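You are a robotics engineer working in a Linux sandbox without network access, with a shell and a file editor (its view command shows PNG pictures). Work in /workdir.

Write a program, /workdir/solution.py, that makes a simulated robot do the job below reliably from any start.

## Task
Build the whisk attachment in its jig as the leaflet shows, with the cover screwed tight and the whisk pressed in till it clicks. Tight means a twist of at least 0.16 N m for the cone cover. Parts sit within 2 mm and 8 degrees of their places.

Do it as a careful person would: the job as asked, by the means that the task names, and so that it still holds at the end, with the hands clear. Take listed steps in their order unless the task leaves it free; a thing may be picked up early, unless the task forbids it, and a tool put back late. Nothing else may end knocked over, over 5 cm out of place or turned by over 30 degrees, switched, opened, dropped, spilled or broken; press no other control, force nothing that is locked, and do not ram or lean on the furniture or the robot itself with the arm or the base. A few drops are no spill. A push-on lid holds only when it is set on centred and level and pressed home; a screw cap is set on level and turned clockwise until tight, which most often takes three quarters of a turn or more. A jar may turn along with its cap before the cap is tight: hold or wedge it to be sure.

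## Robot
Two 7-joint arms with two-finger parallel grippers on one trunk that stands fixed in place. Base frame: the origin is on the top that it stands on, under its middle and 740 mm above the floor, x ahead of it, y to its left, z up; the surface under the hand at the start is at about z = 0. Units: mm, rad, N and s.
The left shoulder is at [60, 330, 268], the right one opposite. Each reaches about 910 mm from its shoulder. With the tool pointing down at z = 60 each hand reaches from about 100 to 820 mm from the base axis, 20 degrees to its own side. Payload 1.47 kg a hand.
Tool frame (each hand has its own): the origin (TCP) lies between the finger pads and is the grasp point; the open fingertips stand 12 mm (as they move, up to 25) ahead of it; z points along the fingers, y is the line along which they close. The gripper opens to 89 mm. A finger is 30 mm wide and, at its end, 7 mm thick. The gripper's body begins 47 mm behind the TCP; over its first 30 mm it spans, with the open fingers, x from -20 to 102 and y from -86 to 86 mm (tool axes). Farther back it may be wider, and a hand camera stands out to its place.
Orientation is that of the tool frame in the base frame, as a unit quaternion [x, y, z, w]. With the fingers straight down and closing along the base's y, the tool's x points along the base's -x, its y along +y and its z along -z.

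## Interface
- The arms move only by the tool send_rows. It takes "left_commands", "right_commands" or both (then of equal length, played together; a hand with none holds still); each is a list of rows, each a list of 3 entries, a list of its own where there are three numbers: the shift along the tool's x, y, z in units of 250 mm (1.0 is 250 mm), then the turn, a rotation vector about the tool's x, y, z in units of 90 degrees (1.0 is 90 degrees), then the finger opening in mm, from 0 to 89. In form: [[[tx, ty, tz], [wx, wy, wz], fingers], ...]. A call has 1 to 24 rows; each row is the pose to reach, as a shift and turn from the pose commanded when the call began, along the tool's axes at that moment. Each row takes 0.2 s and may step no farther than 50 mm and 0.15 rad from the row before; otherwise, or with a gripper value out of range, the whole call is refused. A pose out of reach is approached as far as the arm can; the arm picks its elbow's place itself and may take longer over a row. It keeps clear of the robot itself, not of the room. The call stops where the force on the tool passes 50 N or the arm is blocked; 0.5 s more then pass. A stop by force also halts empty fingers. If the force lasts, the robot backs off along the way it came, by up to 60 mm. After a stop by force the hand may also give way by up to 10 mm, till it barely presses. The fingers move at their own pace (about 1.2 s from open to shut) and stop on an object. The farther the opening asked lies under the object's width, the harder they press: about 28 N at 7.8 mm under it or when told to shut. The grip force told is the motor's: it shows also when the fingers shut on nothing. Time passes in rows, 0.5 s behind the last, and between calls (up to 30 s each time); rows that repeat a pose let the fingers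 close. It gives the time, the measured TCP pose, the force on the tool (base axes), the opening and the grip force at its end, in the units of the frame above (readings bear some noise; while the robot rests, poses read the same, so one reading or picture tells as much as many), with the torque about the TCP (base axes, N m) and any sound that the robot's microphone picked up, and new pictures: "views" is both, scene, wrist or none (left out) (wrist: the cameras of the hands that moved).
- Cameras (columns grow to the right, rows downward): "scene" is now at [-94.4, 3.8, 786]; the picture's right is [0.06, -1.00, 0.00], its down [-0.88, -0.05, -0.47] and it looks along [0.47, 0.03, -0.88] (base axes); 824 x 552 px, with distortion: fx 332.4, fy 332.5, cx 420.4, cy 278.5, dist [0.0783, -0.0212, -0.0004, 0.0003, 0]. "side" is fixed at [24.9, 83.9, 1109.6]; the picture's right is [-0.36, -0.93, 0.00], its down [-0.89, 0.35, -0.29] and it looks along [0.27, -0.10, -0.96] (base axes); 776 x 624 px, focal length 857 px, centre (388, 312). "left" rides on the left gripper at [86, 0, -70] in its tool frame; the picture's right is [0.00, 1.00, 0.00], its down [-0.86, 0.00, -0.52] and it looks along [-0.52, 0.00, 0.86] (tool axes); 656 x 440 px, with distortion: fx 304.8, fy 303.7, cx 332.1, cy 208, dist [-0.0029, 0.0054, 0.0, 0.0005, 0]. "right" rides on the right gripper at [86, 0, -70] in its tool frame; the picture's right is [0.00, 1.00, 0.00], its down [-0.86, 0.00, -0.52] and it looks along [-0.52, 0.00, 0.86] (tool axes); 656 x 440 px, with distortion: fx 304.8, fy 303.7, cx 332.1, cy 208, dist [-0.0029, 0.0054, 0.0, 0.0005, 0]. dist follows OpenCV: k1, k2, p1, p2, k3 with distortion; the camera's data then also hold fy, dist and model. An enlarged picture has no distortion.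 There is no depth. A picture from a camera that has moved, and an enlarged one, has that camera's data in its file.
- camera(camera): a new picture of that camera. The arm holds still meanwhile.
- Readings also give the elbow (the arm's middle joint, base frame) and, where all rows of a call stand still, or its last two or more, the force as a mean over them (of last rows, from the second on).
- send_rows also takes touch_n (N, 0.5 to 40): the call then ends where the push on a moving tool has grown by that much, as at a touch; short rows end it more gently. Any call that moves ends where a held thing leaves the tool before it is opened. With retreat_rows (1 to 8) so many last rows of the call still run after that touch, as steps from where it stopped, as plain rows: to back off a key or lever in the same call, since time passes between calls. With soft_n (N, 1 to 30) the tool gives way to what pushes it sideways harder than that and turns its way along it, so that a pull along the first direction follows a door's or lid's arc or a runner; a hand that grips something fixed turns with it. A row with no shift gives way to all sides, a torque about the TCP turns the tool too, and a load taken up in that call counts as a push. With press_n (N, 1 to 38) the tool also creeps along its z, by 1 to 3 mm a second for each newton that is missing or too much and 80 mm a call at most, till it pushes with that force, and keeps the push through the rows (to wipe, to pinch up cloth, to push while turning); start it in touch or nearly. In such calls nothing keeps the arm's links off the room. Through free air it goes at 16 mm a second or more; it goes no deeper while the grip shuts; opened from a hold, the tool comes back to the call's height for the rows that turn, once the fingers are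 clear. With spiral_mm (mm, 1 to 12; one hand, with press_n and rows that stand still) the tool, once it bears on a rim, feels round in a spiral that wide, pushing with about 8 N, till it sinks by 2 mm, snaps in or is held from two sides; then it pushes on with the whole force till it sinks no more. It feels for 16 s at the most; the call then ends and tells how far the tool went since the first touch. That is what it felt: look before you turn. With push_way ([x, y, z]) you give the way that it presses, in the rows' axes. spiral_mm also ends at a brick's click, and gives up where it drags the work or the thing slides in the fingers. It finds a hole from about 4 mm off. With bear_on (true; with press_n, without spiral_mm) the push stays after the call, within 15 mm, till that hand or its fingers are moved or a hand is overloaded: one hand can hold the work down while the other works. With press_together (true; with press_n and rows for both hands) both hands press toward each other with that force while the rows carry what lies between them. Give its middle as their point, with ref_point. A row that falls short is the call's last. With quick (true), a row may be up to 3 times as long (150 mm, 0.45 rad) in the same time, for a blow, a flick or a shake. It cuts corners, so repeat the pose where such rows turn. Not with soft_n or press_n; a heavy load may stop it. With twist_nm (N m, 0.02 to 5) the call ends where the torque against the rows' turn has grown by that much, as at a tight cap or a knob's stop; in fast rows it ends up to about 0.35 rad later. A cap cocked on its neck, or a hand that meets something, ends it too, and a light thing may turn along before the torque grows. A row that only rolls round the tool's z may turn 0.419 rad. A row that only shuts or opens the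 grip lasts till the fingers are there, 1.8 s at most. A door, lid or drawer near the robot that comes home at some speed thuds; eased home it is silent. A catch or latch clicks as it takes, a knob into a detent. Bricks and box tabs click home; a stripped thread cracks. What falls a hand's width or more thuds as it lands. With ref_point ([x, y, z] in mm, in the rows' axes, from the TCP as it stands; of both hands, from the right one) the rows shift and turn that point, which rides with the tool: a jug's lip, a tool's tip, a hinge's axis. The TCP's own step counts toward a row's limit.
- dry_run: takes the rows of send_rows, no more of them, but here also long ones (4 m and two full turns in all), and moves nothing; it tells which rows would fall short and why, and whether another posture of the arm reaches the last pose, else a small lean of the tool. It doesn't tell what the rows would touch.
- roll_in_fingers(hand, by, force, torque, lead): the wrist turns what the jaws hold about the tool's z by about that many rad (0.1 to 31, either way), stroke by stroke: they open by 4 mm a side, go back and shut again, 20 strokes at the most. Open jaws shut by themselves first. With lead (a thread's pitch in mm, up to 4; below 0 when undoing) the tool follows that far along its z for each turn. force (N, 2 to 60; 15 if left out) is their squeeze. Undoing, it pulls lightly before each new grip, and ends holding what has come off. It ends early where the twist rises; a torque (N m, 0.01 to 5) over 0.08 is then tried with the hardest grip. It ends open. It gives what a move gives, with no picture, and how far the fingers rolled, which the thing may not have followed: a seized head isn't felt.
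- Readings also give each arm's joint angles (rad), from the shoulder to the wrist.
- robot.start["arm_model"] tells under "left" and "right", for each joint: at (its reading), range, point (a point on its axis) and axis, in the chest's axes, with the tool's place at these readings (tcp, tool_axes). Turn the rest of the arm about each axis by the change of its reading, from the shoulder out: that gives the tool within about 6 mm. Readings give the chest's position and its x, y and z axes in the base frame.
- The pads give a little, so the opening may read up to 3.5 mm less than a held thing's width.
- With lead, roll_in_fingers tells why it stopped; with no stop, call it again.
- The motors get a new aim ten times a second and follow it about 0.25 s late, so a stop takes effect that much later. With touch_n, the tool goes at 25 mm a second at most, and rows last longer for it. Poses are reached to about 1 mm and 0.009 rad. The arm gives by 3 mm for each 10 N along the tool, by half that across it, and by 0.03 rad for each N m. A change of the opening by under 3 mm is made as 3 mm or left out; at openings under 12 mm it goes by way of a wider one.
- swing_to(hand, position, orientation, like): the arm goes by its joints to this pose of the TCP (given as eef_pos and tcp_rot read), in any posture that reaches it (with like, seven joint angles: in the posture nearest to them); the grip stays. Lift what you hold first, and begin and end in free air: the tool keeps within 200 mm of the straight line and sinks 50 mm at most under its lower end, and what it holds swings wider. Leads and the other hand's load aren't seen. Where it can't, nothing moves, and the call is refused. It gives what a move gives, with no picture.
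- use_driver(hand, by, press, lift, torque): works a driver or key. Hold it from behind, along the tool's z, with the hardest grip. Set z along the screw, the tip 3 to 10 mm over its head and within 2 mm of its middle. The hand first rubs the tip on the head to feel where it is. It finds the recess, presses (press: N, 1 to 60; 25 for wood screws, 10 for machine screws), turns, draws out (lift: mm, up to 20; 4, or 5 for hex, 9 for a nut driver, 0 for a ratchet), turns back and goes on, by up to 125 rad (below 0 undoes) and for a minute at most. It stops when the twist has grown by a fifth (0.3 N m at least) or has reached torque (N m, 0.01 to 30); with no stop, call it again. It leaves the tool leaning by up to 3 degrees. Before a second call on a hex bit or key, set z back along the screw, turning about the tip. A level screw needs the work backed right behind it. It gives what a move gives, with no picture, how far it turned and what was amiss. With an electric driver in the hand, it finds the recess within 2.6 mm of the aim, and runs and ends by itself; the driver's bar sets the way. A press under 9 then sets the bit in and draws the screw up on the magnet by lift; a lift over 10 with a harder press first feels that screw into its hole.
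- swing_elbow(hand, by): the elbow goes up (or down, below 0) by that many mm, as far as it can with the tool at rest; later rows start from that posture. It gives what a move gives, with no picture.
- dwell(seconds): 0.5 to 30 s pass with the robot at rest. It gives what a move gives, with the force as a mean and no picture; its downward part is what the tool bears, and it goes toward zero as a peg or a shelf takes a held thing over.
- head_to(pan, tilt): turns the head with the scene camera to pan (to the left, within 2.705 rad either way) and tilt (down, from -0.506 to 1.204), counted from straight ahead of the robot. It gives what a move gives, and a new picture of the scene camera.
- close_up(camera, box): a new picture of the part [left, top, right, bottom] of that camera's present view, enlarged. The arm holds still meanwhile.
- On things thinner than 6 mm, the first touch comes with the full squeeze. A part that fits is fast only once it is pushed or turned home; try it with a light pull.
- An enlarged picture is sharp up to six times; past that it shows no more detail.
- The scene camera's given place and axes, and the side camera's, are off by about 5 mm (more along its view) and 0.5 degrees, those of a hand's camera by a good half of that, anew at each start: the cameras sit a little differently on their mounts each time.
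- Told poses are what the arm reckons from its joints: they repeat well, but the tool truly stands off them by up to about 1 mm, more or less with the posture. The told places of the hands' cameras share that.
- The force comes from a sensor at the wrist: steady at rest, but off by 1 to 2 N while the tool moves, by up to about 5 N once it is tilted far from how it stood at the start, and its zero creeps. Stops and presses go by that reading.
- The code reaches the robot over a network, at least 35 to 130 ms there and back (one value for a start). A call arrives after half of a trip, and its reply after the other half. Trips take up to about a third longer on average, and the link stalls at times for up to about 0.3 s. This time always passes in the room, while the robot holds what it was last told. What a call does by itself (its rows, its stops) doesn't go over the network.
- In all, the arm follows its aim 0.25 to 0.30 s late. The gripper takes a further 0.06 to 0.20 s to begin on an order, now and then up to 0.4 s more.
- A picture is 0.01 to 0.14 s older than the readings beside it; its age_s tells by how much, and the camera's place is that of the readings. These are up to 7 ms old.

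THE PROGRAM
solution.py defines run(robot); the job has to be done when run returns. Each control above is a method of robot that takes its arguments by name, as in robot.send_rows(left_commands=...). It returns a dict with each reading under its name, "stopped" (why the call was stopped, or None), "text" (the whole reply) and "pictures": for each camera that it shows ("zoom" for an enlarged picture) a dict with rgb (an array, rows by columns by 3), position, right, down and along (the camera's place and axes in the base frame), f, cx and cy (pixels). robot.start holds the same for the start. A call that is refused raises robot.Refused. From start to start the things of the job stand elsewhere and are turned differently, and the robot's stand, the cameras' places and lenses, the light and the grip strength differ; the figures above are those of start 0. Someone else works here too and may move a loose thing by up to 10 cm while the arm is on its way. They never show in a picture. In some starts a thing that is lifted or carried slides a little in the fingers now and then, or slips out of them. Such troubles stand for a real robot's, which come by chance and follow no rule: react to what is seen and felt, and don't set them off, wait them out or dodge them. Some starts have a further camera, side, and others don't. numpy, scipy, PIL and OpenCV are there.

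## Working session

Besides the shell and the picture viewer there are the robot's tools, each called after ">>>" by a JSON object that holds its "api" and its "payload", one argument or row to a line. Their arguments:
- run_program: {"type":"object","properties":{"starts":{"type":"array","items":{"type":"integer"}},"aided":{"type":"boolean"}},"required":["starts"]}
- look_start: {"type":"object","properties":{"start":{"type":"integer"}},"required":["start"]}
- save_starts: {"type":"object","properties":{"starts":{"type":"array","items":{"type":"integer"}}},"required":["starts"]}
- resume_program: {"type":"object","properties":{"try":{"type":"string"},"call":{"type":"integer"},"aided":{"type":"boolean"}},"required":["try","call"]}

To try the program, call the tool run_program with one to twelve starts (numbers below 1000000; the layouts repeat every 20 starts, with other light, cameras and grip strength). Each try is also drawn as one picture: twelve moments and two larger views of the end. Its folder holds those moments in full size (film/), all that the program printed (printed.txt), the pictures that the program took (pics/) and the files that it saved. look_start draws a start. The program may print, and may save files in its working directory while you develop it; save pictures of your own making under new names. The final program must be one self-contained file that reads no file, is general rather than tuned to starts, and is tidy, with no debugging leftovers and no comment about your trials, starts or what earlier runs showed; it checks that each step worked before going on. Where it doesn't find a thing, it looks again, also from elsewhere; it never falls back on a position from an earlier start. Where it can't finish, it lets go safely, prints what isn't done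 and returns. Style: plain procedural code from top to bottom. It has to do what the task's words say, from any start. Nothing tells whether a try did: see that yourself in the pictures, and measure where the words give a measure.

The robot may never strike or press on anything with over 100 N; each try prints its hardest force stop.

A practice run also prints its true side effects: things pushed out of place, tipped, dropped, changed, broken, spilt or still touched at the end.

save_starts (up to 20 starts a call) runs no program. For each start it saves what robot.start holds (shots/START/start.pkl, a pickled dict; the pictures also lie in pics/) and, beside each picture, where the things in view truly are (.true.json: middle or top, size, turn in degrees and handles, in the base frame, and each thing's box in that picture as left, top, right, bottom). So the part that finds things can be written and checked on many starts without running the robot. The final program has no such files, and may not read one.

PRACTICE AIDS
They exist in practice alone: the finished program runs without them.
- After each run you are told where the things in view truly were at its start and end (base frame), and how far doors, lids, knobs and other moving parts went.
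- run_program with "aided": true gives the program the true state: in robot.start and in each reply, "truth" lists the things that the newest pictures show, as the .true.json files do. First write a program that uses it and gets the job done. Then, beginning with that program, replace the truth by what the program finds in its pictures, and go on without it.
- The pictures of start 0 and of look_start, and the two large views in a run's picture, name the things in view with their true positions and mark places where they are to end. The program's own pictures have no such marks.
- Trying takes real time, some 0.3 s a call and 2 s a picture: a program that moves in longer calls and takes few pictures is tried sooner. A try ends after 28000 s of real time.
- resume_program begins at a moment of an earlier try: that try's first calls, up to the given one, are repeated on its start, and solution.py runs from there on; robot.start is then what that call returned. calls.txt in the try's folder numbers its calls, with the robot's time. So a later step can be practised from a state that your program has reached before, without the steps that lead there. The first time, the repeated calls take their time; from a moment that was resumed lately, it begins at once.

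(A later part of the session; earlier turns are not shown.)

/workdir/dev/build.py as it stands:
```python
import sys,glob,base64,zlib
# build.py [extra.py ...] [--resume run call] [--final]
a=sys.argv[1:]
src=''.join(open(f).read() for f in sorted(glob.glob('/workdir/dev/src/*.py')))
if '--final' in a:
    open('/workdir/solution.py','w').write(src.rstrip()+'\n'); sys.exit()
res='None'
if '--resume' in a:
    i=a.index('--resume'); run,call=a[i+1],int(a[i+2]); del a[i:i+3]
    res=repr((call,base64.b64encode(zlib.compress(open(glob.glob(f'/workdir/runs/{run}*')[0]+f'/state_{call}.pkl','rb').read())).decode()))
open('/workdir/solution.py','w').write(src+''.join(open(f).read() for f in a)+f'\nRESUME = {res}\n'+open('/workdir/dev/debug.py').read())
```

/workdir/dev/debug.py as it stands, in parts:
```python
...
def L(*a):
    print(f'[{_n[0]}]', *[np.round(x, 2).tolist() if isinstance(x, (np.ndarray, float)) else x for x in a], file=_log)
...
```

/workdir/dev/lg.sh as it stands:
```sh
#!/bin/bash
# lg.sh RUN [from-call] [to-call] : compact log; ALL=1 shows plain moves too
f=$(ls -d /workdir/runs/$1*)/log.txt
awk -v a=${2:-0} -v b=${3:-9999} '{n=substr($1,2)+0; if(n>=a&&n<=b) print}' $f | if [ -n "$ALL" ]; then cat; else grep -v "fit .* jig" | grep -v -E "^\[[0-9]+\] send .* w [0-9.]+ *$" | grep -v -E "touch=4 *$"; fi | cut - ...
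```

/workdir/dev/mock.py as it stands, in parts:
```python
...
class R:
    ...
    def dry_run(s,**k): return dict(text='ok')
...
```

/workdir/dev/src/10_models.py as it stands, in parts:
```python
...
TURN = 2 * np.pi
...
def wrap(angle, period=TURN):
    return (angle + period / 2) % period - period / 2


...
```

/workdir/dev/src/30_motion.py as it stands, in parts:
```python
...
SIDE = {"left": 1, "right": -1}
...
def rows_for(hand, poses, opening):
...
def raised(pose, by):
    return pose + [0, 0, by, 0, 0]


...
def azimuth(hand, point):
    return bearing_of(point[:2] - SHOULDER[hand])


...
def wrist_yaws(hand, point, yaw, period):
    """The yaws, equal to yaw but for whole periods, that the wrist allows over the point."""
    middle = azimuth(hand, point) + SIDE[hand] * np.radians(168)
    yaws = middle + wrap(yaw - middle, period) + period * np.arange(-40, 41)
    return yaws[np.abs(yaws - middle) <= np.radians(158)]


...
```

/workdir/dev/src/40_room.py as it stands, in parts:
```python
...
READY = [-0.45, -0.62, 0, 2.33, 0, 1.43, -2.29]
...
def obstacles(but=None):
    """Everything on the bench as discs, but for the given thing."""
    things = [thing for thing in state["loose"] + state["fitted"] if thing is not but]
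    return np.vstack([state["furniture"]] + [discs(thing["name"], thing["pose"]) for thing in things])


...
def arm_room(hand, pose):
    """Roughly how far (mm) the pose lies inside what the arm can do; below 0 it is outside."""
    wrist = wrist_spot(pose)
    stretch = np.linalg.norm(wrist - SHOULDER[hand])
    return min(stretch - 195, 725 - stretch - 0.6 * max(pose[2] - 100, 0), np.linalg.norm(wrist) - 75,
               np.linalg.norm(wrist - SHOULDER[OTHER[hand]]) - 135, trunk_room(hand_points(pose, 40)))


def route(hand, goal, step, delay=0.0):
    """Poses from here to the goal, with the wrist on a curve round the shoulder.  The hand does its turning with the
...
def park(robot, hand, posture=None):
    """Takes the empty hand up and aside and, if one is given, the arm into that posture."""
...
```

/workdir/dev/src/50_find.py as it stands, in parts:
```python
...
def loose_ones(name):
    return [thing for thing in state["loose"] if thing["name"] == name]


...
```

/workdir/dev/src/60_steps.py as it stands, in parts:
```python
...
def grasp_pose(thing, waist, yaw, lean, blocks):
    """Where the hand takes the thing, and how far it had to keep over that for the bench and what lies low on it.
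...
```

```bash
cd /workdir; dev/lg.sh 032_start122 85 400 | sed 's/ q .* g / g /' | grep -v "srch" | cut -c1-260 | head -60; ls runs/032_start122 | grep wide | head -30
```

```text
[85] >> line_up left 0
[86] TROUBLE the carrier slipped out of the fingers
[86] >> survey
[89] swin l 167.7 330.2 460.3 319.8 y74.3 l0.2 F -0.1 0.1 -0.4 T 0.0 g 27.7 w 25.5  
[90] swin r 170.1 330.1 -460.3 320.3 y-74.6 l-0.1 F 0.2 0.4 0.2 T 0.0 g 0.1 w 61.2  
[91] head r 171.2 329.8 -460.2 320.5 y-74.6 l-0.1 F 0.2 0.5 0.1 T 0.0 g 0.1 w 61.2 pan=0.0 tilt=1.09 
[98] swin l 175.6 322.3 452.9 333.4 y74.0 l0.1 F -0.2 0.1 -1.7 T 0.0 g 21.3 w 0.0  heard: thud | stopped (left hand): the held thing left the tool; the commanded pose is now the measured one
[99] swin r 177.9 330.3 -460.1 319.9 y-74.6 l-0.1 F 0.2 0.3 0.0 T -0.01 g 0.0 w 61.2  
[99] NOTED 23s whisk 300 -271 T83; cover 353 354; ring gear 294 256; spindle 217 -175; bearing 363 -98; seal 123 240; planet 279 -63; spacer 459 81; planet 460 117; planet 474 -49 MISSING ['carrier']
[99] >> sits_already carrier
[101]   fit 37 carrier 379.0 1.8 29.7 y100.3 t1.1 s 0.25
[101]   fit 38 carrier 377.5 0.8 33.6 y79.1 t1.2 s 0.21
[103]   fit 39 carrier 380.2 2.2 26.4 y39.9 t1.3 s 0.21
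[103]   fit 40 carrier 380.4 2.8 34.0 y41.4 t1.3 s 0.21
[103] >> look_closely carrier
[107]   fit 166 carrier 394.5 11.8 55.4 y0.0 t180.0 s 0.0
[107]   fit 167 carrier 394.5 11.8 55.4 y0.0 t180.0 s 0.0
[107]   fit 168 carrier 383.2 11.8 51.3 y0.0 t90.0 s 0.0
[107]   fit 169 carrier 383.2 11.8 51.3 y0.0 t90.0 s 0.0
[107]   fit 170 carrier 383.7 11.8 54.2 y0.0 t107.2 s 0.0
[107]   fit 171 carrier 383.7 11.8 54.2 y0.0 t107.2 s 0.0
[109]   fit 297 carrier 484.5 41.8 22.5 y0.0 t180.0 s 0.0
[109]   fit 298 carrier 484.5 41.8 22.5 y0.0 t180.0 s 0.0
[109]   fit 299 carrier 473.2 41.8 18.4 y0.0 t90.0 s 0.0
[109]   fit 300 carrier 473.2 41.8 18.4 y0.0 t90.0 s 0.0
[109]   fit 301 carrier 473.7 41.8 21.3 y0.0 t107.2 s 0.0
[109]   fit 302 carrier 473.7 41.8 21.3 y0.0 t107.2 s 0.0
[109] >> look_closely carrier
[112]   fit 428 carrier 320.2 59.8 22.5 y0.0 t180.0 s 0.0
[112]   fit 429 carrier 320.2 59.8 22.5 y0.0 t180.0 s 0.0
[112]   fit 430 carrier 308.9 59.8 18.4 y0.0 t90.0 s 0.0
[112]   fit 431 carrier 308.9 59.8 18.4 y0.0 t90.0 s 0.0
[112]   fit 432 carrier 309.4 59.8 21.3 y0.0 t107.2 s 0.0
[112]   fit 433 carrier 309.4 59.8 21.3 y0.0 t107.2 s 0.0
[114]   fit 559 carrier 440.2 59.8 22.5 y0.0 t180.0 s 0.0
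[114]   fit 560 carrier 440.2 59.8 22.5 y0.0 t180.0 s 0.0
[114]   fit 561 carrier 428.9 59.8 18.4 y0.0 t90.0 s 0.0
[114]   fit 562 carrier 428.9 59.8 18.4 y0.0 t90.0 s 0.0
[114]   fit 563 carrier 429.4 59.8 21.3 y0.0 t107.2 s 0.0
[114]   fit 564 carrier 429.4 59.8 21.3 y0.0 t107.2 s 0.0
[114] >> look_around carrier
[124] NOTED 7s  MISSING ['carrier']
[135] NOTED 4s  MISSING ['carrier']
[145] NOTED 19s  MISSING ['carrier']
[156] NOTED 22s  MISSING ['carrier']
[166] NOTED 6s  MISSING ['carrier']
[175] NOTED 7s  MISSING ['carrier']
[184] NOTED 12s  MISSING ['carrier']
[193] NOTED 12s  MISSING ['carrier']
[193] >> take whisk
[195]   fit 565 whisk 300.1 -270.5 5.2 y59.4 t82.8 s 0.55
[198] >> put_down right
[201] send r 517.5 261.6 18.7 28.5 y-39.5 l0.1 F -0.1 0.4 -0.7 T 0.01 g 27.7 w 13.9 touch=3 
[204] MARK 3 fitted
[204] >> survey
[205] swin l 522.4 330.4 459.7 320.2 y74.6 l0.2 F -0.2 0.2 -0.3 T 0.0 g 0.1 w 88.7  
[208] swin r 529.7 330.2 -460.4 320.3 y-74.5 l0.2 F -0.3 0.2 -0.1 T 0.01 g 0.1 w 23.5  
[209] head r 530.8 329.9 -460.2 320.4 y-74.4 l0.2 F -0.3 0.1 0.0 T 0.01 g 0.1 w 23.5 pan=0.0 tilt=1.09 
[216] swin l 535.5 330.2 459.4 319.9 y74.6 l-0.1 F 0.0 0.1 -0.2 T 0.0 g 0.0 w 88.7  
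[217] swin r 537.7 330.2 -460.3 320.5 y-74.3 l0.0 F -0.1 0.1 0.0 T 0.0 g 0.0 w 23.5  
wide0031.jpg
wide0031.pkl
wide0099.jpg
wide0099.pkl
wide0124.jpg
wide0124.pkl
wide0135.jpg
wide0135.pkl
wide0145.jpg
wide0145.pkl
wide0156.jpg
wide0156.pkl
wide0166.jpg
wide0166.pkl
wide0175.jpg
wide0175.pkl
wide0184.jpg
wide0184.pkl
wide0193.jpg
wide0193.pkl
wide0217.jpg
wide0217.pkl
wide0244.jpg
wide0244.pkl
wide0255.jpg
wide0255.pkl
wide0266.jpg
wide0266.pkl
wide0275.jpg
wide0275.pkl
```

```bash
cd /workdir && ALL=1 dev/lg.sh 032_start122 78 92 | sed 's/ q .* g / g /' | cut -c1-260; for s in 123 126 128 129 132 133 136 137 139; do echo == $s; grep -h -B3 -A2 TROUBLE runs/032_start$s/log.txt | sed 's/ q .* g / g /' | cut -c1-220; grep -h -E "thud|heard" runs/032_start$s/log.txt | sed 's/ q .* g / g /' | cut -c1-200; done
```

```text
[78] send l 146.4 379.7 0.2 69.7 y29.4 l-0.1 F -0.3 0.1 -0.3 T 0.0 g 0.1 w 22.4  
[79] send l 148.0 413.5 18.1 86.2 y29.1 l0.2 F -0.3 -0.1 0.0 T 0.0 g 0.0 w 22.4  
[80]   fit 35 sun pinion 380.0 -0.1 17.6 y-2.2 t0.2 s 0.97
[80] MARK 3 fitted
[80] >> take carrier
[81] send l 152.9 451.0 190.6 69.4 y34.6 l0.1 F -0.3 0.1 -0.2 T 0.0 g 0.0 w 50.3  
[82]   srch 36 carrier 452.0 189.6 -0.1 y47.1 t0.1 s 1.25
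[83] send l 154.8 452.2 189.7 50.5 y34.6 l-0.2 F -0.2 0.0 -0.3 T 0.0 g 0.1 w 50.3  
[84] send l 156.4 452.0 189.6 27.6 y34.4 l-0.0 F -0.2 0.3 -0.2 T 0.0 g 0.0 w 50.3 touch=4 
[85] send l 158.0 451.9 189.7 27.6 y34.1 l-0.0 F -0.4 0.2 0.1 T 0.01 g 27.5 w 35.7  
[85] >> line_up left 0
[86] send l 160.9 411.6 16.6 86.0 y29.5 l0.1 F -0.5 0.1 -0.3 T 0.0 g 27.9 w 25.5  
[86] TROUBLE the carrier slipped out of the fingers
[86] >> survey
[87] send l 165.0 332.4 460.5 319.4 y74.3 l-0.1 F -0.4 0.0 -0.3 T 0.0 g 28.1 w 25.5  
[88] send l 165.8 330.7 460.5 320.3 y74.2 l0.0 F -0.2 0.0 -0.2 T 0.01 g 27.6 w 25.5  
[89] swin l 167.7 330.2 460.3 319.8 y74.3 l0.2 F -0.1 0.1 -0.4 T 0.0 g 27.7 w 25.5  
[90] swin r 170.1 330.1 -460.3 320.3 y-74.6 l-0.1 F 0.2 0.4 0.2 T 0.0 g 0.1 w 61.2  
[91] head r 171.2 329.8 -460.2 320.5 y-74.6 l-0.1 F 0.2 0.5 0.1 T 0.0 g 0.1 w 61.2 pan=0.0 tilt=1.09 
== 123
[325] send r 593.4 289.4 -14.7 108.1 y-58.8 l83.4 F -0.1 -4.0 22.9 T -0.12 g 28.1 w 14.0 press=23 heard: snap
== 126
[312] send r 564.6 384.3 -118.9 108.4 y-79.1 l83.9 F -4.3 -3.8 21.4 T 0.15 g 28.0 w 14.1 press=20 heard: snap
== 128
[165] send r 277.5 360.7 -157.4 46.8 y-24.5 l-0.0 F 0.2 0.2 0.2 T 0.0 g 28.4 w 12.0  
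[165] >> line_up right 0
[166] send r 279.7 414.4 8.2 110.9 y-2.4 l0.1 F -0.1 0.3 -0.1 T 0.0 g 20.4 w 0.0  stopped in row 8 (right hand): the held thing left the tool; the commanded pose is now the measured one
[166] TROUBLE the spindle slipped out of the fingers
[166] >> survey
[167] swin l 281.2 329.8 460.0 320.4 y74.3 l0.2 F -0.2 0.3 -0.2 T -0.01 g 0.1 w 44.8  
[310] send r 541.5 389.0 33.0 108.4 y-65.1 l83.0 F 0.6 -2.8 19.5 T 0.25 g 28.0 w 14.0 press=20 heard: snap
== 129
[100]   fit 44 planet 520.6 -164.8 7.8 y-7.5 t89.3 s 0.17
[100]   fit 45 planet 503.7 -174.9 -0.1 y-0.0 t0.9 s 0.05
[100]   fit 46 planet 504.4 -174.4 0.3 y2.0 t0.7 s 0.05
[100] TROUBLE the planet isn't where it was seen
[100] >> survey
[101] swin l 207.6 330.3 460.5 320.3 y74.5 l-0.1 F -0.5 0.2 0.3 T 0.0 g 0.0 w 29.7  
[294] send r 536.9 411.1 -172.5 107.4 y-88.3 l82.8 F -2.9 -1.8 19.8 T 0.09 g 27.9 w 13.9 press=20 heard: snap
== 132
[332] send r 591.0 382.2 -168.7 108.6 y-85.6 l84.4 F -3.2 -2.1 21.3 T 0.13 g 27.5 w 14.1 press=20 heard: snap
== 133
[143]   fit 57 planet 405.2 -187.3 6.9 y100.6 t88.7 s 0.21
[143]   fit 58 planet 389.8 -198.7 -0.1 y-0.2 t0.2 s 0.12
[143]   fit 59 planet 389.7 -198.8 0.0 y-0.8 t0.3 s 0.12
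[143] TROUBLE the planet isn't where it was seen
[143] >> survey
[144] swin l 250.9 330.5 460.5 320.0 y74.6 l-0.0 F 0.5 -0.1 0.7 T 0.0 g 0.0 w 46.3  
[344] send r 587.3 386.4 -18.4 108.7 y-69.0 l83.4 F -0.6 -2.4 19.6 T -0.02 g 27.9 w 14.0 press=20 heard: snap
== 136
[51]   fit 31 bush 96.0 48.9 -0.7 y-0.0 t0.4 s 0.86
[52] send l 110.2 96.9 48.2 38.2 y-174.2 l-0.1 F -0.1 0.0 0.1 T 0.0 g 0.1 w 33.7  
[53] send l 111.8 95.9 49.0 32.2 y-173.6 l-0.1 F -0.3 -0.1 0.6 T -0.01 g 0.1 w 33.7 touch=4 stopped in row 2 (left hand): TOUCH
[53] TROUBLE the fingers met something on the way to the bush
[53] >> survey
[54] send l 116.9 347.6 264.0 220.2 y114.4 l0.1 F 0.1 0.0 -0.1 T 0.0 g 0.0 w 33.7  
[331] send l 614.8 336.0 67.5 105.8 y68.9 l84.6 F 0.0 3.7 19.6 T -0.02 g 28.2 w 13.9 press=20 heard: snap
== 137
[353] send l 633.0 285.9 -33.4 108.1 y74.7 l83.5 F -2.1 5.5 20.6 T -0.09 g 28.0 w 13.9 press=20 heard: snap
== 139
[320] send l 545.8 385.8 16.4 107.7 y69.0 l83.2 F -3.9 4.1 18.6 T -0.05 g 28.0 w 14.1 press=20 heard: snap
```

View /workdir/runs/032_start122/wide0099.jpg

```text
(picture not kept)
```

```bash
cd /workdir && cat dev/mont.py; ALL=1 dev/lg.sh 032_start129 98 101 | sed 's/ q .* g / g /' | cut -c1-200;  ALL=1 dev/lg.sh 032_start133 141 143 | sed 's/ q .* g / g /' | cut -c1-200; grep NOTED runs/032_start129/log.txt runs/032_start133/log.txt runs/032_start134/log.txt runs/032_start136/log.txt runs/032_start128/log.txt; ALL=1 dev/lg.sh 032_start136 48 75 | cut -c1-220
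```

```text
import sys,glob,cv2,numpy as np,os
run=glob.glob(f'/workdir/runs/{sys.argv[1]}*')[0]; ks=[]
for a in sys.argv[2:]:
    ks+=list(range(int(a.split('-')[0]),int(a.split('-')[1])+1)) if '-' in a else [a if a[0]=='p' else int(a)]
if os.path.exists('/workdir/tmp/m.jpg'): os.remove('/workdir/tmp/m.jpg')
W=400 if len(ks)>6 else 520; n=4 if len(ks)>6 else 3
ims=[cv2.imread(f'{run}/fit{k:03d}.jpg' if isinstance(k,int) else glob.glob(f'{run}/pics/{int(k[1:]):03d}_*.png')[0]) for k in ks]
ims=[cv2.resize(i[:,(i.shape[1]-int(i.shape[0]*1.1))//2:][:,:int(i.shape[0]*1.1)],(W,int(W/1.1)),interpolation=cv2.INTER_AREA) for i in ims if i is not None]
n=min(n,len(ims))
while len(ims)%n: ims.append(ims[0]*0)
cv2.imwrite('/workdir/tmp/m.jpg',np.vstack([np.hstack(ims[k:k+n]) for k in range(0,len(ims),n)]),[1,90])
[98]   fit 36 carrier 409.7 -154.1 29.1 y-167.2 t0.3 s 0.91
[98]   fit 37 carrier 409.7 -154.1 29.1 y-167.2 t0.3 s 0.92
[98] MARK 4 fitted
[98] >> take planet
[99] send r 205.4 503.4 -174.5 59.1 y-16.7 l0.0 F -0.6 0.0 0.1 T 0.0 g 0.0 w 28.4  
[100]   srch 38 planet 495.2 -160.0 0.0 y20.0 t0.0 s -0.12
[100]   srch 39 planet 491.8 -157.5 2.5 y-45.0 t18.9 s -0.09
[100]   srch 40 planet 520.4 -166.4 7.7 y0.0 t90.0 s -0.06
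[100]   fit 41 planet 491.6 -157.3 3.0 y-44.0 t18.4 s 0.12
[100]   fit 42 planet 491.7 -157.0 3.1 y-45.1 t19.1 s 0.11
[100]   fit 43 planet 520.4 -165.1 7.6 y-3.1 t89.3 s 0.19
[100]   fit 44 planet 520.6 -164.8 7.8 y-7.5 t89.3 s 0.17
[100]   fit 45 planet 503.7 -174.9 -0.1 y-0.0 t0.9 s 0.05
[100]   fit 46 planet 504.4 -174.4 0.3 y2.0 t0.7 s 0.05
[100] TROUBLE the planet isn't where it was seen
[100] >> survey
[101] swin l 207.6 330.3 460.5 320.3 y74.5 l-0.1 F -0.5 0.2 0.3 T 0.0 g 0.0 w 29.7  
[141]   fit 50 planet 392.9 -3.6 36.7 y-11.9 t0.1 s 0.93
[141] MARK 6 fitted
[141] >> take planet
[142] send r 248.8 389.0 -197.7 58.5 y3.6 l0.3 F -0.2 -0.5 0.4 T 0.01 g 0.0 w 28.1  
[143]   srch 51 planet 406.2 -190.1 0.0 y25.0 t0.0 s -0.37
[143]   srch 52 planet 402.5 -204.8 2.5 y0.0 t18.9 s -0.38
[143]   srch 53 planet 405.0 -187.6 7.7 y105.0 t90.0 s -0.33
[143]   fit 54 planet 406.1 -190.1 0.6 y28.0 t0.4 s 0.2
[143]   fit 55 planet 405.7 -190.5 1.5 y31.4 t0.9 s 0.2
[143]   fit 56 planet 404.8 -187.4 7.4 y100.4 t89.3 s 0.2
[143]   fit 57 planet 405.2 -187.3 6.9 y100.6 t88.7 s 0.21
[143]   fit 58 planet 389.8 -198.7 -0.1 y-0.2 t0.2 s 0.12
[143]   fit 59 planet 389.7 -198.8 0.0 y-0.8 t0.3 s 0.12
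[143] TROUBLE the planet isn't where it was seen
[143] >> survey
runs/032_start129/log.txt:[32] NOTED 18s whisk 472 -433 T83; ring gear 179 -138; cup 156 118; carrier 358 -32; spindle 386 -268; cover 242 -24; bearing 490 -258; bush 175 19; spacer 254 -158; seal 335 -202; sun pinion 303 -72; planet 504 -175; planet 509 -124; planet 542 -292 MISSING []
runs/032_start129/log.txt:[112] NOTED 9s whisk 473 -432 T83; ring gear 179 -138; cover 242 -24; spindle 386 -268; bearing 490 -258; spacer 254 -158; seal 335 -202; planet 509 -124; planet 554 -160; planet 542 -292 MISSING []
runs/032_start133/log.txt:[33] NOTED 13s whisk 350 -49 T87; cup 394 300; cover 94 108; carrier 207 32; spindle 408 -312; ring gear 378 120; bearing 109 -164; planet 355 -157; planet 358 -109; bush 295 40; seal 302 -63; planet 390 -198; spacer 255 -103; sun pinion 463 11 MISSING []
runs/032_start133/log.txt:[155] NOTED 6s whisk 311 104 T83; cover 94 108; spindle 408 -312; ring gear 378 120; bearing 109 -164; planet 325 -208; seal 302 -63; spacer 255 -103 MISSING []
runs/032_start134/log.txt:[31] NOTED 29s whisk 406 -122 T83; cover 370 284; cup 181 249; ring gear 248 335; spindle 245 118; bearing 100 -178; bush 182 60; spacer 136 52; sun pinion 129 -6; planet 158 -189; planet 195 -134; seal 352 102; carrier 81 38 T180 MISSING ['planet']
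runs/032_start134/log.txt:[117] NOTED 13s whisk 406 -122 T83; cover 370 284; ring gear 248 335; spindle 245 118; bearing 100 -178; carrier 126 -27; spacer 136 52; planet 158 -189; planet 195 -134; seal 352 102 MISSING ['planet']
runs/032_start134/log.txt:[204] NOTED 10s whisk 406 -122 T83; cover 370 284; ring gear 248 335; spindle 245 118; bearing 100 -178; spacer 136 52; seal 352 102 MISSING ['planet']
runs/032_start134/log.txt:[227] NOTED 9s whisk 406 -122 T83; cover 370 284; ring gear 248 335; spindle 245 118; bearing 100 -178; spacer 136 52; seal 352 102 MISSING ['planet']
runs/032_start134/log.txt:[248] NOTED 10s whisk 406 -122 T83; cover 370 284; ring gear 248 335; spindle 245 118; bearing 100 -178; spacer 136 52; seal 352 102 MISSING ['planet']
runs/032_start134/log.txt:[270] NOTED 9s whisk 406 -122 T83; cover 370 284; ring gear 248 335; spindle 245 118; bearing 100 -178; spacer 136 52; seal 352 102 MISSING ['planet']
runs/032_start134/log.txt:[293] NOTED 9s whisk 406 -122 T83; cover 370 284; ring gear 248 335; spindle 245 118; bearing 100 -178; spacer 136 52; seal 352 102 MISSING ['planet']
runs/032_start136/log.txt:[31] NOTED 13s whisk 191 -234 T83; cup 263 -38; spindle 160 89; carrier 299 307; bearing 223 -317; bush 90 49; cover 247 234; spacer 240 56; planet 169 255; planet 356 -47; ring gear 269 480; seal 380 152; sun pinion 478 -217; planet 422 -272 MISSING []
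runs/032_start136/log.txt:[66] NOTED 11s whisk 191 -233 T83; spindle 118 14; carrier 299 307; bearing 223 -317; bush 90 49; cover 247 234; spacer 240 56; planet 356 -47; ring gear 269 480; planet 169 255; seal 380 152; sun pinion 478 -217; planet 421 -272 MISSING []
runs/032_start128/log.txt:[32] NOTED 15s whisk 520 -201 T83; cup 115 110; cover 448 341; ring gear 215 232; spindle 362 -160; carrier 247 406; bush 253 60; planet 428 -60; planet 367 -55; planet 234 -7; bearing 303 -111; seal 235 169; spacer 453 -260; sun pinion 471 95 MISSING []
runs/032_start128/log.txt:[178] NOTED 3s whisk 521 -201 T83; cover 448 341; spindle 404 -50; seal 235 169; bearing 303 -111; spacer 453 -260 MISSING []
[48] dry every row is in reach
[49] send l 104.7 251.0 113.8 142.2 y150.0 l0.1 F 0.1 0.1 0.2 T 0.0 q 0.0 -0.7 0.8 2.8 0.6 1.0 -0.2 g 0.0 w 33.7  
[50] send l 108.2 90.1 49.4 57.4 y-173.6 l0.0 F -0.1 0.0 0.0 T 0.0 q 0.3 -0.9 1.4 2.8 1.1 1.0 0.8 g 0.0 w 33.7  
[51]   srch 23 bush 96.3 48.9 -0.3 y0.0 t0.0 s 0.91
[51]   srch 24 bush 97.4 49.3 3.3 y0.0 t18.9 s 0.57
[51]   srch 25 bush 100.6 48.9 10.0 y-176.7 t90.0 s 0.69
[51]   fit 26 bush 96.2 49.0 2.3 y-0.2 t26.4 s 0.38
[51]   fit 27 bush 95.4 49.2 1.4 y0.2 t29.0 s 0.45
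[51]   fit 28 bush 99.0 48.9 7.7 y-177.2 t92.8 s 0.42
[51]   fit 29 bush 98.2 49.0 6.5 y-175.9 t93.7 s 0.45
[51]   fit 30 bush 96.0 48.9 -0.7 y-0.0 t0.3 s 0.86
[51]   fit 31 bush 96.0 48.9 -0.7 y-0.0 t0.4 s 0.86
[52] send l 110.2 96.9 48.2 38.2 y-174.2 l-0.1 F -0.1 0.0 0.1 T 0.0 q 0.3 -0.5 1.3 2.8 0.9 0.7 0.9 g 0.1 w 33.7  
[53] send l 111.8 95.9 49.0 32.2 y-173.6 l-0.1 F -0.3 -0.1 0.6 T -0.01 q 0.3 -0.4 1.3 2.9 0.9 0.6 0.9 g 0.1 w 33.7 touch=4 stopped in row 2 (left hand): TOUCH
[53] TROUBLE the fingers met something on the way to the bush
[53] >> survey
[54] send l 116.9 347.6 264.0 220.2 y114.4 l0.1 F 0.1 0.0 -0.1 T 0.0 q 0.1 -0.6 0.1 2.6 0.0 1.1 -1.0 g 0.0 w 33.7  
[55] send l 120.0 330.6 459.3 320.9 y74.2 l-0.1 F 0.0 -0.2 -0.2 T 0.0 q 0.1 -0.7 -0.4 2.3 -0.3 1.5 -2.0 g 0.2 w 33.7  
[56] swin l 121.6 330.0 460.6 319.8 y74.3 l-0.2 F 0.1 -0.1 -0.1 T 0.01 q 0.8 -1.0 -0.7 2.3 -0.6 1.7 -1.6 g 0.1 w 33.7  
[57] swin r 123.2 329.9 -459.8 320.1 y-74.7 l-0.0 F 0.2 0.1 -0.4 T 0.01 q 0.8 -1.0 -0.7 2.3 -0.6 1.7 -1.6 g 0.0 w 61.2  
[58] head r 124.3 329.9 -460.0 320.0 y-74.7 l-0.0 F 0.1 0.0 -0.1 T 0.0 q 0.8 -1.0 -0.7 2.3 -0.6 1.7 -1.6 g 0.0 w 61.2 pan=0.0 tilt=1.09 
[65] swin l 128.9 329.5 460.1 320.1 y74.3 l0.2 F 0.0 -0.1 0.0 T 0.0 q -0.4 -0.6 -0.0 2.3 0.0 1.4 -2.3 g 0.0 w 33.7  
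[66] swin r 131.2 329.9 -460.3 319.5 y-74.6 l-0.1 F 0.3 0.1 0.0 T 0.0 q -0.4 -0.6 0.0 2.3 -0.0 1.4 -2.3 g 0.0 w 61.2  
[66] NOTED 11s whisk 191 -233 T83; spindle 118 14; carrier 299 307; bearing 223 -317; bush 90 49; cover 247 234; spacer 240 56; planet 356 -47; ring gear 269 480; planet 169 255; seal 380 152; sun pinion 478 -217; planet
[66] >> take bush
[67] dry every row is in reach
[68] send l 148.8 91.8 48.1 105.0 y114.2 l-0.0 F 0.0 -0.2 -0.2 T 0.0 q 0.4 -1.0 1.2 2.8 1.0 1.1 -0.4 g 0.1 w 33.7  
[69] send l 150.2 90.1 48.8 58.0 y114.2 l-0.2 F -0.2 -0.2 -0.1 T 0.01 q 0.3 -0.9 1.4 2.8 1.1 1.0 -0.5 g 0.1 w 33.7  
[70]   srch 32 bush 95.9 48.2 0.0 y-0.0 t0.0 s 0.94
[70]   srch 33 bush 94.9 46.1 3.3 y0.0 t18.9 s 0.57
[70]   srch 34 bush 92.9 52.7 9.9 y-60.5 t90.0 s 0.47
[70]   fit 35 bush 93.7 52.8 9.9 y-62.6 t87.3 s 0.31
[70]   fit 36 bush 93.7 52.9 9.8 y-62.7 t87.1 s 0.34
[70]   fit 37 bush 95.9 48.4 -0.1 y0.1 t0.5 s 0.9
[70]   fit 38 bush 95.9 48.4 -0.1 y0.1 t0.5 s 0.9
[70]   fit 39 bush 95.9 48.4 -0.1 y-0.0 t0.5 s 0.89
[70]   fit 40 bush 95.9 48.4 -0.1 y0.0 t0.5 s 0.88
[71] send l 152.4 96.4 48.5 37.9 y114.1 l-0.2 F -0.1 -0.1 0.0 T 0.0 q 0.3 -0.5 1.3 2.8 0.8 0.6 -0.3 g 0.0 w 33.7  
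[72] send l 153.5 95.5 47.2 30.1 y114.1 l0.4 F -0.1 -0.1 -0.1 T 0.0 q 0.3 -0.4 1.3 2.9 0.9 0.5 -0.3 g 0.0 w 33.7 touch=4 
[73] send l 155.1 95.5 47.2 30.2 y114.1 l0.5 F 0.1 0.0 -0.1 T 0.0 q 0.3 -0.4 1.3 2.9 0.9 0.5 -0.3 g 28.2 w 19.7  
[73] >> line_up left 0
[74] send l 160.3 360.4 67.5 76.4 y29.5 l-0.0 F -0.1 -0.1 -0.3 T 0.0 q -0.1 0.1 0.8 2.5 -0.1 0.6 -1.9 g 27.8 w 19.7  
[75] send l 161.2 359.2 66.7 75.0 y28.8 l-0.0 F -0.1 -0.2 -0.2 T 0.0 q -0.1 0.1 0.8 2.5 -0.1 0.6 -1.9 g 27.5 w 19.7  
```

```bash
cd /workdir && dev/lg.sh 032_start134 100 232 | grep -E ">>|TROUBLE|NOTED|MARK" | cut -c1-200; dev/lg.sh 032_start134 200 216 | grep -E "fit|srch" | awk '$NF>0.5' | tail -n 30
```

```text
[104] TROUBLE the carrier isn't where it was seen
[104] >> survey
[117] NOTED 13s whisk 406 -122 T83; cover 370 284; ring gear 248 335; spindle 245 118; bearing 100 -178; carrier 126 -27; spacer 136 52; planet 158 -189; planet 195 -134; seal 352 102 MISSING ['planet
[117] >> take carrier
[123] >> line_up right 0
[133] MARK 4 fitted
[133] >> take planet
[139] >> line_up right 0
[149] MARK 5 fitted
[149] >> take planet
[170] >> put_down right
[177] MARK 5 fitted
[177] >> take planet
[182] >> line_up right 0
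[192] MARK 6 fitted
[192] >> survey
[204] NOTED 10s whisk 406 -122 T83; cover 370 284; ring gear 248 335; spindle 245 118; bearing 100 -178; spacer 136 52; seal 352 102 MISSING ['planet']
[204] >> sits_already planet
[208] >> look_closely planet
[210] MARK 6 fitted
[210] >> take planet
[214] TROUBLE the planet isn't where it was seen
[214] >> survey
[227] NOTED 9s whisk 406 -122 T83; cover 370 284; ring gear 248 335; spindle 245 118; bearing 100 -178; spacer 136 52; seal 352 102 MISSING ['planet']
[227] >> sits_already planet
[232] >> look_closely planet
[210]   srch 73 planet 238.7 -21.8 8.0 y11.9 t0.0 s 0.58
[210]   srch 78 planet 293.3 -7.8 23.3 y26.3 t0.0 s 1.45
[210]   srch 79 planet 279.1 11.1 51.4 y24.3 t0.0 s 1.58
[210]   srch 80 planet 285.3 15.8 19.8 y24.2 t0.0 s 0.97
[210]   srch 84 planet 294.1 -7.9 19.8 y26.1 t0.0 s 1.18
[210]   srch 104 planet 241.3 -19.3 10.5 y-136.0 t18.9 s 0.71
[210]   srch 109 planet 242.7 26.4 15.7 y-179.8 t90.0 s 0.79
[210]   srch 114 planet 292.8 -11.5 25.8 y114.3 t18.9 s 1.0
[210]   srch 116 planet 286.3 -5.4 53.9 y-91.1 t18.9 s 1.47
[210]   srch 118 planet 284.6 19.5 22.3 y-63.9 t18.9 s 1.1
[210]   srch 126 planet 297.0 -7.6 22.3 y-153.6 t18.9 s 1.55
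[210]   srch 141 planet 320.1 49.1 7.7 y91.4 t90.0 s 0.51
[210]   fit 142 planet 242.6 27.1 11.3 y-179.8 t88.1 s 0.75
[210]   fit 143 planet 242.5 27.5 9.3 y-179.5 t86.7 s 0.75
[210]   fit 144 planet 284.1 18.0 27.4 y-64.4 t16.3 s 0.68
[210]   fit 145 planet 283.6 16.5 32.7 y-64.8 t14.3 s 0.84
[210]   fit 146 planet 295.2 -7.7 29.1 y-153.7 t17.5 s 0.8
[210]   fit 147 planet 294.0 -7.8 33.9 y-153.7 t17.2 s 0.91
[210] MARK 6 fitted
[214]   fit 155 planet 290.6 -8.1 36.3 y-4.0 t0.2 s 0.87
[214]   fit 156 planet 290.4 -8.1 36.5 y-4.0 t0.2 s 0.89
```

View /workdir/runs/032_start134/wide0204.jpg

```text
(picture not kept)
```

```bash
cd /workdir && ALL=1 dev/lg.sh 032_start127 60 185 | grep -v -E "fit |srch" | cut -c1-250 | head -90
```

```text
[60] send l 115.5 331.2 0.0 65.4 y24.5 l0.3 F 0.2 -0.1 0.4 T -0.01 q 0.5 0.2 0.4 2.4 -0.1 0.6 -1.8 g 0.0 w 28.3  
[61] send l 117.2 365.9 15.4 73.7 y24.5 l0.0 F 0.2 -0.5 0.1 T -0.01 q 0.5 0.2 0.3 2.4 -0.1 0.6 -1.9 g 0.0 w 28.3  
[62] MARK 2 fitted
[62] >> take sun pinion
[63] send l 121.7 328.1 460.6 320.9 y74.8 l-0.1 F 0.1 0.1 0.0 T -0.01 q -0.2 -0.6 -0.2 2.3 -0.1 1.4 -2.1 g 0.1 w 28.3  
[64] send l 122.5 330.5 458.9 320.0 y74.2 l0.0 F 0.2 -0.1 0.1 T -0.01 q -0.1 -0.6 -0.2 2.3 -0.1 1.4 -2.2 g 0.0 w 28.3  
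[65] dry every row is in reach
[66] send r 127.7 168.5 -153.8 121.8 y-121.7 l-11.6 F 0.0 0.4 0.5 T 0.0 q 0.3 -0.8 0.7 2.9 0.5 1.2 -0.4 g 0.2 w 29.2  
[67] send r 130.0 85.2 -240.4 104.8 y-105.5 l-38.8 F -0.4 1.4 0.4 T 0.04 q 0.5 -0.7 0.9 2.9 0.4 1.5 -0.4 g 0.1 w 29.2  right hand out of reach, approached as far as the arm can: row 8 (row 8: the arm would meet the robot's body; s
[68] send r 130.8 85.2 -240.2 104.9 y-105.5 l-38.8 F -0.4 1.5 0.5 T 0.05 q 0.5 -0.7 0.9 2.9 0.4 1.5 -0.4 g 0.1 w 29.2  right hand out of reach, approached as far as the arm can: row 1 (row 1: the arm would meet the robot's body; s
[68] TROUBLE the arm didn't get to its place
[68] >> survey
[69] swin l 132.8 330.0 460.1 319.7 y74.4 l-0.0 F 0.2 -0.2 0.1 T -0.01 q 0.8 -1.0 -0.7 2.3 -0.6 1.7 -1.6 g 0.1 w 28.3  
[70] send r 137.9 340.0 -293.0 248.1 y-98.1 l0.1 F 0.2 -0.2 0.6 T -0.01 q 0.0 -0.7 0.1 2.6 0.1 1.3 -1.4 g 0.1 w 29.2  
[71] send r 140.5 331.1 -458.9 321.2 y-74.2 l-0.3 F 0.2 -0.2 0.4 T -0.01 q -0.0 -0.6 -0.3 2.3 -0.2 1.5 -2.1 g 0.1 w 29.2  
[72] swin r 142.3 330.0 -460.4 319.9 y-74.7 l0.3 F -0.2 -0.4 0.6 T -0.01 q 0.8 -1.0 -0.7 2.3 -0.6 1.7 -1.6 g 0.1 w 29.2  
[73] head r 143.4 329.7 -460.3 320.1 y-74.7 l0.2 F -0.4 -0.2 0.4 T -0.01 q 0.8 -1.0 -0.7 2.3 -0.6 1.7 -1.6 g 0.1 w 29.2 pan=0.0 tilt=1.09 
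[80] swin l 148.1 330.2 459.8 320.0 y74.3 l-0.2 F 0.3 -0.1 0.3 T -0.01 q -0.5 -0.6 0.0 2.3 0.0 1.4 -2.3 g 0.1 w 28.3  
[81] swin r 150.4 329.8 -460.1 320.1 y-74.7 l0.2 F 0.2 -0.3 0.9 T 0.0 q -0.5 -0.6 0.0 2.3 0.0 1.4 -2.3 g 0.1 w 29.2  
[81] NOTED 11s whisk 338 -230 T83; cover 298 278; spindle 215 114; ring gear 408 124; bearing 180 -277; seal 236 -26; spacer 232 -161; planet 416 -77; carrier 355 413; sun pinion 81 -253; planet 264 -214; planet 222 -229 MISSING [
[81] >> take sun pinion
[82] dry right : row 16, 17, 18 (row 16: the arm would meet the robot's body; short by 4.0 mm and 0.017 rad; NP)
[83] dry right : row 17, 18 (row 17: the arm would meet the robot's body; short by 34.0 mm and 0.0 rad; NP; it does with the tool turned by [-
[84] dry left : row 17, 18 (row 17: the arm would meet the robot's body; short by 12.0 mm and 0.0 rad; NP; it does with the tool turned by [-0
[85] dry left : row 16, 17, 18 (row 16: the arm would meet the other arm; short by 79.0 mm and 0.209 rad; NP)
[86] dry left : row 16, 17, 18 (row 16: the arm would meet the other arm; short by 6.0 mm and 0.017 rad; NP; it does with the tool turned by [
[86] TROUBLE no hand reaches the sun pinion
[86] >> survey
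[87] swin l 165.2 330.2 460.0 319.5 y74.3 l0.1 F 0.3 -0.2 0.1 T -0.02 q 0.8 -1.0 -0.7 2.3 -0.6 1.7 -1.6 g 0.0 w 28.3  
[88] swin r 167.4 330.4 -460.1 319.6 y-74.6 l-0.1 F 0.3 -0.2 0.1 T -0.01 q 0.8 -1.0 -0.7 2.3 -0.6 1.7 -1.6 g 0.1 w 29.2  
[89] head r 168.5 330.1 -460.2 319.9 y-74.6 l-0.1 F 0.0 -0.4 0.3 T -0.01 q 0.8 -1.0 -0.7 2.3 -0.6 1.7 -1.6 g 0.0 w 29.2 pan=0.0 tilt=1.09 
[96] swin l 173.2 330.1 459.8 319.6 y74.6 l-0.1 F 0.2 0.1 0.2 T -0.02 q -0.5 -0.6 0.0 2.3 0.0 1.4 -2.3 g 0.0 w 28.3  
[97] swin r 175.5 330.3 -459.9 319.6 y-74.2 l0.0 F 0.0 -0.3 0.6 T -0.01 q -0.5 -0.6 0.0 2.3 0.0 1.4 -2.3 g 0.0 w 29.2  
[97] NOTED 14s whisk 339 -230 T83; cover 298 278; spindle 215 114; ring gear 408 124; bearing 180 -277; seal 236 -26; spacer 232 -161; planet 416 -77; carrier 355 413; planet 264 -215; planet 222 -229; sun pinion 81 -253 MISSING [
[97] >> take sun pinion
[98] dry right : row 17, 18 (row 17: the arm would meet the robot's body; short by 29.0 mm and 0.0 rad; NP)
[99] dry right : row 17, 18 (row 17: the arm would meet the robot's body; short by 25.0 mm and 0.0 rad; NP; it does with the tool turned by [-
[100] dry left : row 17, 18 (row 17: the arm would meet the robot's body; short by 12.0 mm and 0.0 rad; NP; it does with the tool turned by [-0
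[101] dry left : row 16, 17, 18 (row 16: the arm would meet the other arm; short by 82.0 mm and 0.209 rad; NP)
[102] dry left : row 16, 17, 18 (row 16: the arm would meet the other arm; short by 9.0 mm and 0.017 rad; NP; it does with the tool turned by [
[102] TROUBLE no hand reaches the sun pinion
[102] >> survey
[103] swin l 193.2 330.4 459.9 319.2 y74.6 l-0.2 F 0.0 -0.1 0.1 T -0.01 q 0.8 -1.0 -0.7 2.3 -0.6 1.7 -1.6 g 0.0 w 28.3  
[104] swin r 195.5 330.6 -460.1 320.2 y-74.6 l-0.1 F -0.8 -0.2 0.9 T -0.01 q 0.8 -1.0 -0.7 2.3 -0.6 1.7 -1.6 g 0.0 w 29.2  
[105] head r 196.6 330.2 -460.0 320.3 y-74.6 l-0.1 F -0.7 -0.3 0.7 T -0.01 q 0.8 -1.0 -0.7 2.3 -0.6 1.7 -1.6 g 0.1 w 29.2 pan=0.0 tilt=1.09 
[112] swin l 200.9 330.2 459.5 320.0 y74.2 l-0.2 F -0.1 -0.3 0.2 T -0.01 q -0.5 -0.6 0.0 2.3 0.0 1.4 -2.3 g 0.0 w 28.3  
[113] swin r 203.2 330.3 -459.9 320.1 y-74.7 l-0.1 F 0.2 0.0 1.1 T -0.02 q -0.5 -0.6 0.0 2.3 0.0 1.4 -2.3 g 0.0 w 29.2  
[113] NOTED 11s whisk 338 -230 T83; cover 298 278; spindle 215 114; ring gear 408 124; bearing 180 -277; seal 236 -26; spacer 232 -161; planet 416 -77; carrier 355 413; planet 264 -215; planet 222 -229 MISSING ['sun pinion']
[113] >> sits_already sun pinion
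[114] send r 219.6 364.0 -15.2 88.1 y-24.3 l0.1 F -0.4 0.0 0.8 T -0.01 q 0.1 0.1 0.7 2.3 -0.1 0.7 -1.8 g 0.1 w 88.8  
[115] send r 220.8 366.0 -16.8 86.8 y-24.3 l-0.1 F 0.2 -0.3 0.3 T -0.01 q 0.1 0.2 0.7 2.3 -0.1 0.7 -1.8 g 0.0 w 88.8  
[117] send r 223.9 336.6 -37.9 86.4 y-81.9 l-0.1 F 0.0 0.5 0.8 T -0.01 q 0.2 0.0 0.6 2.5 -0.0 0.6 -0.9 g 0.1 w 88.8  
[118] >> look_closely sun pinion
[119] send r 227.6 376.1 -21.4 150.6 y-24.2 l0.1 F 0.4 0.0 0.3 T -0.01 q 0.2 0.0 0.6 2.3 -0.0 0.9 -1.9 g 0.1 w 88.8  
[120] MARK 2 fitted
[120] >> take seal
[121] send r 237.4 235.8 -24.9 56.3 y-29.9 l-0.2 F 0.4 -0.1 0.8 T 0.0 q 0.3 -0.1 0.8 2.7 0.1 0.5 -1.6 g 0.1 w 35.2  
[123] send r 238.6 236.1 -25.8 37.2 y-29.9 l0.1 F -0.2 0.3 0.9 T 0.0 q 0.2 0.0 0.8 2.7 -0.0 0.4 -1.5 g 0.1 w 35.2  
[124] send r 239.9 234.7 -25.5 26.9 y-30.0 l0.2 F -0.1 0.2 0.8 T -0.01 q 0.2 0.1 0.8 2.7 -0.1 0.4 -1.5 g 0.0 w 35.2 touch=4 
[125] send r 241.3 234.8 -25.5 27.0 y-30.0 l0.2 F 0.0 0.2 1.3 T 0.0 q 0.2 0.1 0.8 2.7 -0.1 0.4 -1.5 g 1.0 w 19.6  
[125] >> put_down right
[126] send r 242.4 235.4 -25.4 33.8 y-29.9 l-0.0 F 0.3 -0.4 0.9 T 0.0 q 0.2 0.0 0.8 2.7 -0.1 0.4 -1.5 g 0.5 w 19.6  
[127] send r 244.3 209.6 -49.0 41.1 y-33.4 l0.3 F -0.2 -0.1 0.4 T -0.01 q 0.3 -0.1 0.8 2.8 0.2 0.5 -1.6 g 1.6 w 19.6  
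[128] send r 246.5 209.1 -49.9 26.9 y-33.4 l0.6 F -0.3 0.1 0.9 T 0.0 q 0.3 -0.1 0.8 2.8 0.1 0.4 -1.6 g 1.0 w 19.6 touch=3 stopped in row 8 (right hand): TOUCH
[129] send r 247.8 209.1 -49.9 26.8 y-33.4 l0.6 F -0.2 0.0 0.8 T 0.0 q 0.3 -0.1 0.8 2.8 0.1 0.4 -1.6 g 0.0 w 24.4  
[130] send r 248.7 208.9 -50.1 34.6 y-33.4 l0.6 F 0.0 -0.1 0.0 T 0.0 q 0.3 -0.1 0.8 2.8 0.2 0.4 -1.6 g 0.1 w 24.4  
[131] send r 249.8 208.9 -50.1 34.6 y-33.4 l0.6 F 0.0 -0.1 0.1 T 0.0 q 0.3 -0.1 0.8 2.8 0.2 0.4 -1.6 g 0.0 w 29.6  
[131] MARK 2 fitted
[131] >> take sun pinion
[131] TROUBLE no hand reaches the sun pinion
[131] >> survey
[132] swin l 252.0 330.1 460.0 320.0 y74.6 l-0.0 F 0.1 -0.1 0.4 T -0.01 q 0.8 -1.0 -0.7 2.3 -0.6 1.7 -1.6 g 0.0 w 28.3  
[133] send r 256.1 329.4 -458.9 321.4 y-74.3 l-0.1 F -0.1 0.2 0.6 T 0.0 q -0.3 -0.6 -0.1 2.3 -0.1 1.4 -2.2 g 0.0 w 29.6  
[134] swin r 258.3 330.5 -460.1 320.1 y-74.4 l0.0 F 0.0 -0.1 0.9 T 0.0 q 0.8 -1.0 -0.7 2.3 -0.6 1.7 -1.6 g 0.0 w 29.6  
[135] head r 259.4 330.2 -459.9 320.3 y-74.4 l0.0 F -0.3 0.0 0.8 T 0.0 q 0.8 -1.0 -0.7 2.3 -0.6 1.7 -1.6 g 0.0 w 29.6 pan=0.0 tilt=1.09 
[142] swin l 263.7 330.5 460.3 319.4 y74.4 l0.3 F 0.2 -0.3 0.1 T -0.01 q -0.5 -0.6 0.0 2.3 0.0 1.4 -2.3 g 0.1 w 28.3  
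[143] swin r 265.9 329.9 -460.4 319.9 y-74.2 l-0.1 F -0.2 0.6 0.8 T 0.0 q -0.5 -0.6 0.0 2.3 0.0 1.4 -2.3 g 0.0 w 29.6  
[143] NOTED 12s whisk 339 -230 T83; cover 298 278; spindle 215 114; ring gear 408 124; bearing 180 -277; seal 209 -50; spacer 232 -161; planet 416 -77; carrier 355 413; planet 264 -214; planet 222 -229 MISSING ['sun pinion']
[143] >> sits_already sun pinion
[144] send r 283.4 368.7 -15.6 87.5 y-25.0 l-0.1 F 0.1 0.4 0.8 T 0.0 q 0.2 0.2 0.6 2.3 -0.1 0.7 -1.8 g 0.2 w 88.8  
[145] send r 284.7 365.6 -16.8 86.6 y-24.4 l-0.1 F 0.3 0.4 0.9 T 0.01 q 0.2 0.1 0.6 2.3 -0.1 0.7 -1.8 g 0.1 w 88.8  
[147] send r 287.8 337.1 -38.2 87.2 y-81.8 l0.0 F -0.3 0.0 0.4 T 0.0 q 0.2 0.0 0.6 2.5 -0.0 0.7 -0.9 g 0.0 w 88.8  
[148] >> look_closely sun pinion
[149] send r 291.6 375.5 -20.3 149.9 y-24.2 l-0.3 F 0.2 0.0 0.7 T 0.0 q 0.2 0.0 0.6 2.3 -0.0 0.9 -1.9 g 0.0 w 88.8  
[150] MARK 2 fitted
[150] >> take sun pinion
[150] TROUBLE no hand reaches the sun pinion
[150] >> survey
[151] swin l 304.7 330.6 459.9 319.7 y74.7 l-0.2 F 0.2 -0.2 0.4 T 0.0 q 0.8 -1.0 -0.7 2.3 -0.6 1.7 -1.6 g 0.1 w 28.3  
[152] send r 308.8 330.2 -460.8 318.6 y-74.5 l0.4 F 0.4 -0.5 0.5 T 0.0 q -0.4 -0.6 -0.0 2.3 -0.0 1.4 -2.3 g 0.1 w 88.8  
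```

View /workdir/runs/032_start122/wide0217.jpg

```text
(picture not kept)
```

```bash
cd /workdir && grep -E "^\[(65|8[2-6]|9[89]|10[0-2])\] dry" runs/032_start127/log.txt | cut -c1-300; sed -n 60,68p runs/032_start127/calls.txt | cut -c1-200; cat > dev/x9.py <<'E'

def resumed(robot):
    for hand in SIDE: park(robot, hand, READY)
    thing = loose_ones("sun pinion")[0]
    thing["pose"] = (np.array([81., -252, 0]), np.eye(3))
    az = azimuth("right", thing["pose"][0])
    for hand in SIDE:
        for lean in (1.4, 1.2, 0.95, 0.7, -0.7, -0.55):
            for d in (-45, -30, -15, 0, 15, 30):
                yaw = az + np.radians(d) + np.pi * (lean < 0)
                ys = wrist_yaws(hand, thing["pose"][0], yaw, TURN)
                if not len(ys):
                    ys = [azimuth(hand, thing["pose"][0]) + SIDE[hand] * np.radians(168) + wrap(yaw - azimuth(hand, thing["pose"][0]) - SIDE[hand] * np.radians(168))]
                goal, lift = grasp_pose(thing, (20, 15), ys[0], lean, obstacles(but=thing))
                poses = route(hand, raised(goal, 70), 60)
                poses = [*poses[np.unique(np.linspace(1, len(poses) - 1, 16).astype(int))], raised(goal, 35), goal]
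                try: t = robot._r.dry_run(**{f"{hand}_commands": rows_for(hand, poses, 22)})["text"]
                except robot.Refused as e: t = 'REF' + str(e)
                L(hand, lean, d, goal, 'lift', lift, 'room', arm_room(hand, goal), len(poses), t.replace('hand would fall short', '').replace('no clear posture reaches the last pose from here', 'NP').replace('the arm would meet', 'MEET'))
E
python dev/build.py dev/x9.py --resume 032_start127 62
```

```text
[65] dry every row is in reach
[82] dry right : row 16, 17, 18 (row 16: the arm would meet the robot's body; short by 4.0 mm and 0.017 rad; NP)
[83] dry right : row 17, 18 (row 17: the arm would meet the robot's body; short by 34.0 mm and 0.0 rad; NP; it does with the tool turned by [-
[84] dry left : row 17, 18 (row 17: the arm would meet the robot's body; short by 12.0 mm and 0.0 rad; NP; it does with the tool turned by [-0
[85] dry left : row 16, 17, 18 (row 16: the arm would meet the other arm; short by 79.0 mm and 0.209 rad; NP)
[86] dry left : row 16, 17, 18 (row 16: the arm would meet the other arm; short by 6.0 mm and 0.017 rad; NP; it does with the tool turned by [
[98] dry right : row 17, 18 (row 17: the arm would meet the robot's body; short by 29.0 mm and 0.0 rad; NP)
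[99] dry right : row 17, 18 (row 17: the arm would meet the robot's body; short by 25.0 mm and 0.0 rad; NP; it does with the tool turned by [-
[100] dry left : row 17, 18 (row 17: the arm would meet the robot's body; short by 12.0 mm and 0.0 rad; NP; it does with the tool turned by [-0
[101] dry left : row 16, 17, 18 (row 16: the arm would meet the other arm; short by 82.0 mm and 0.209 rad; NP)
[102] dry left : row 16, 17, 18 (row 16: the arm would meet the other arm; short by 9.0 mm and 0.017 rad; NP; it does with the tool turned by [
60 115.5 s send_rows
61 117.2 s send_rows
62 117.3 s close_up
63 121.7 s send_rows
64 122.5 s send_rows
65 122.6 s dry_run
66 127.7 s send_rows
67 130.0 s send_rows
68 130.8 s send_rows
```

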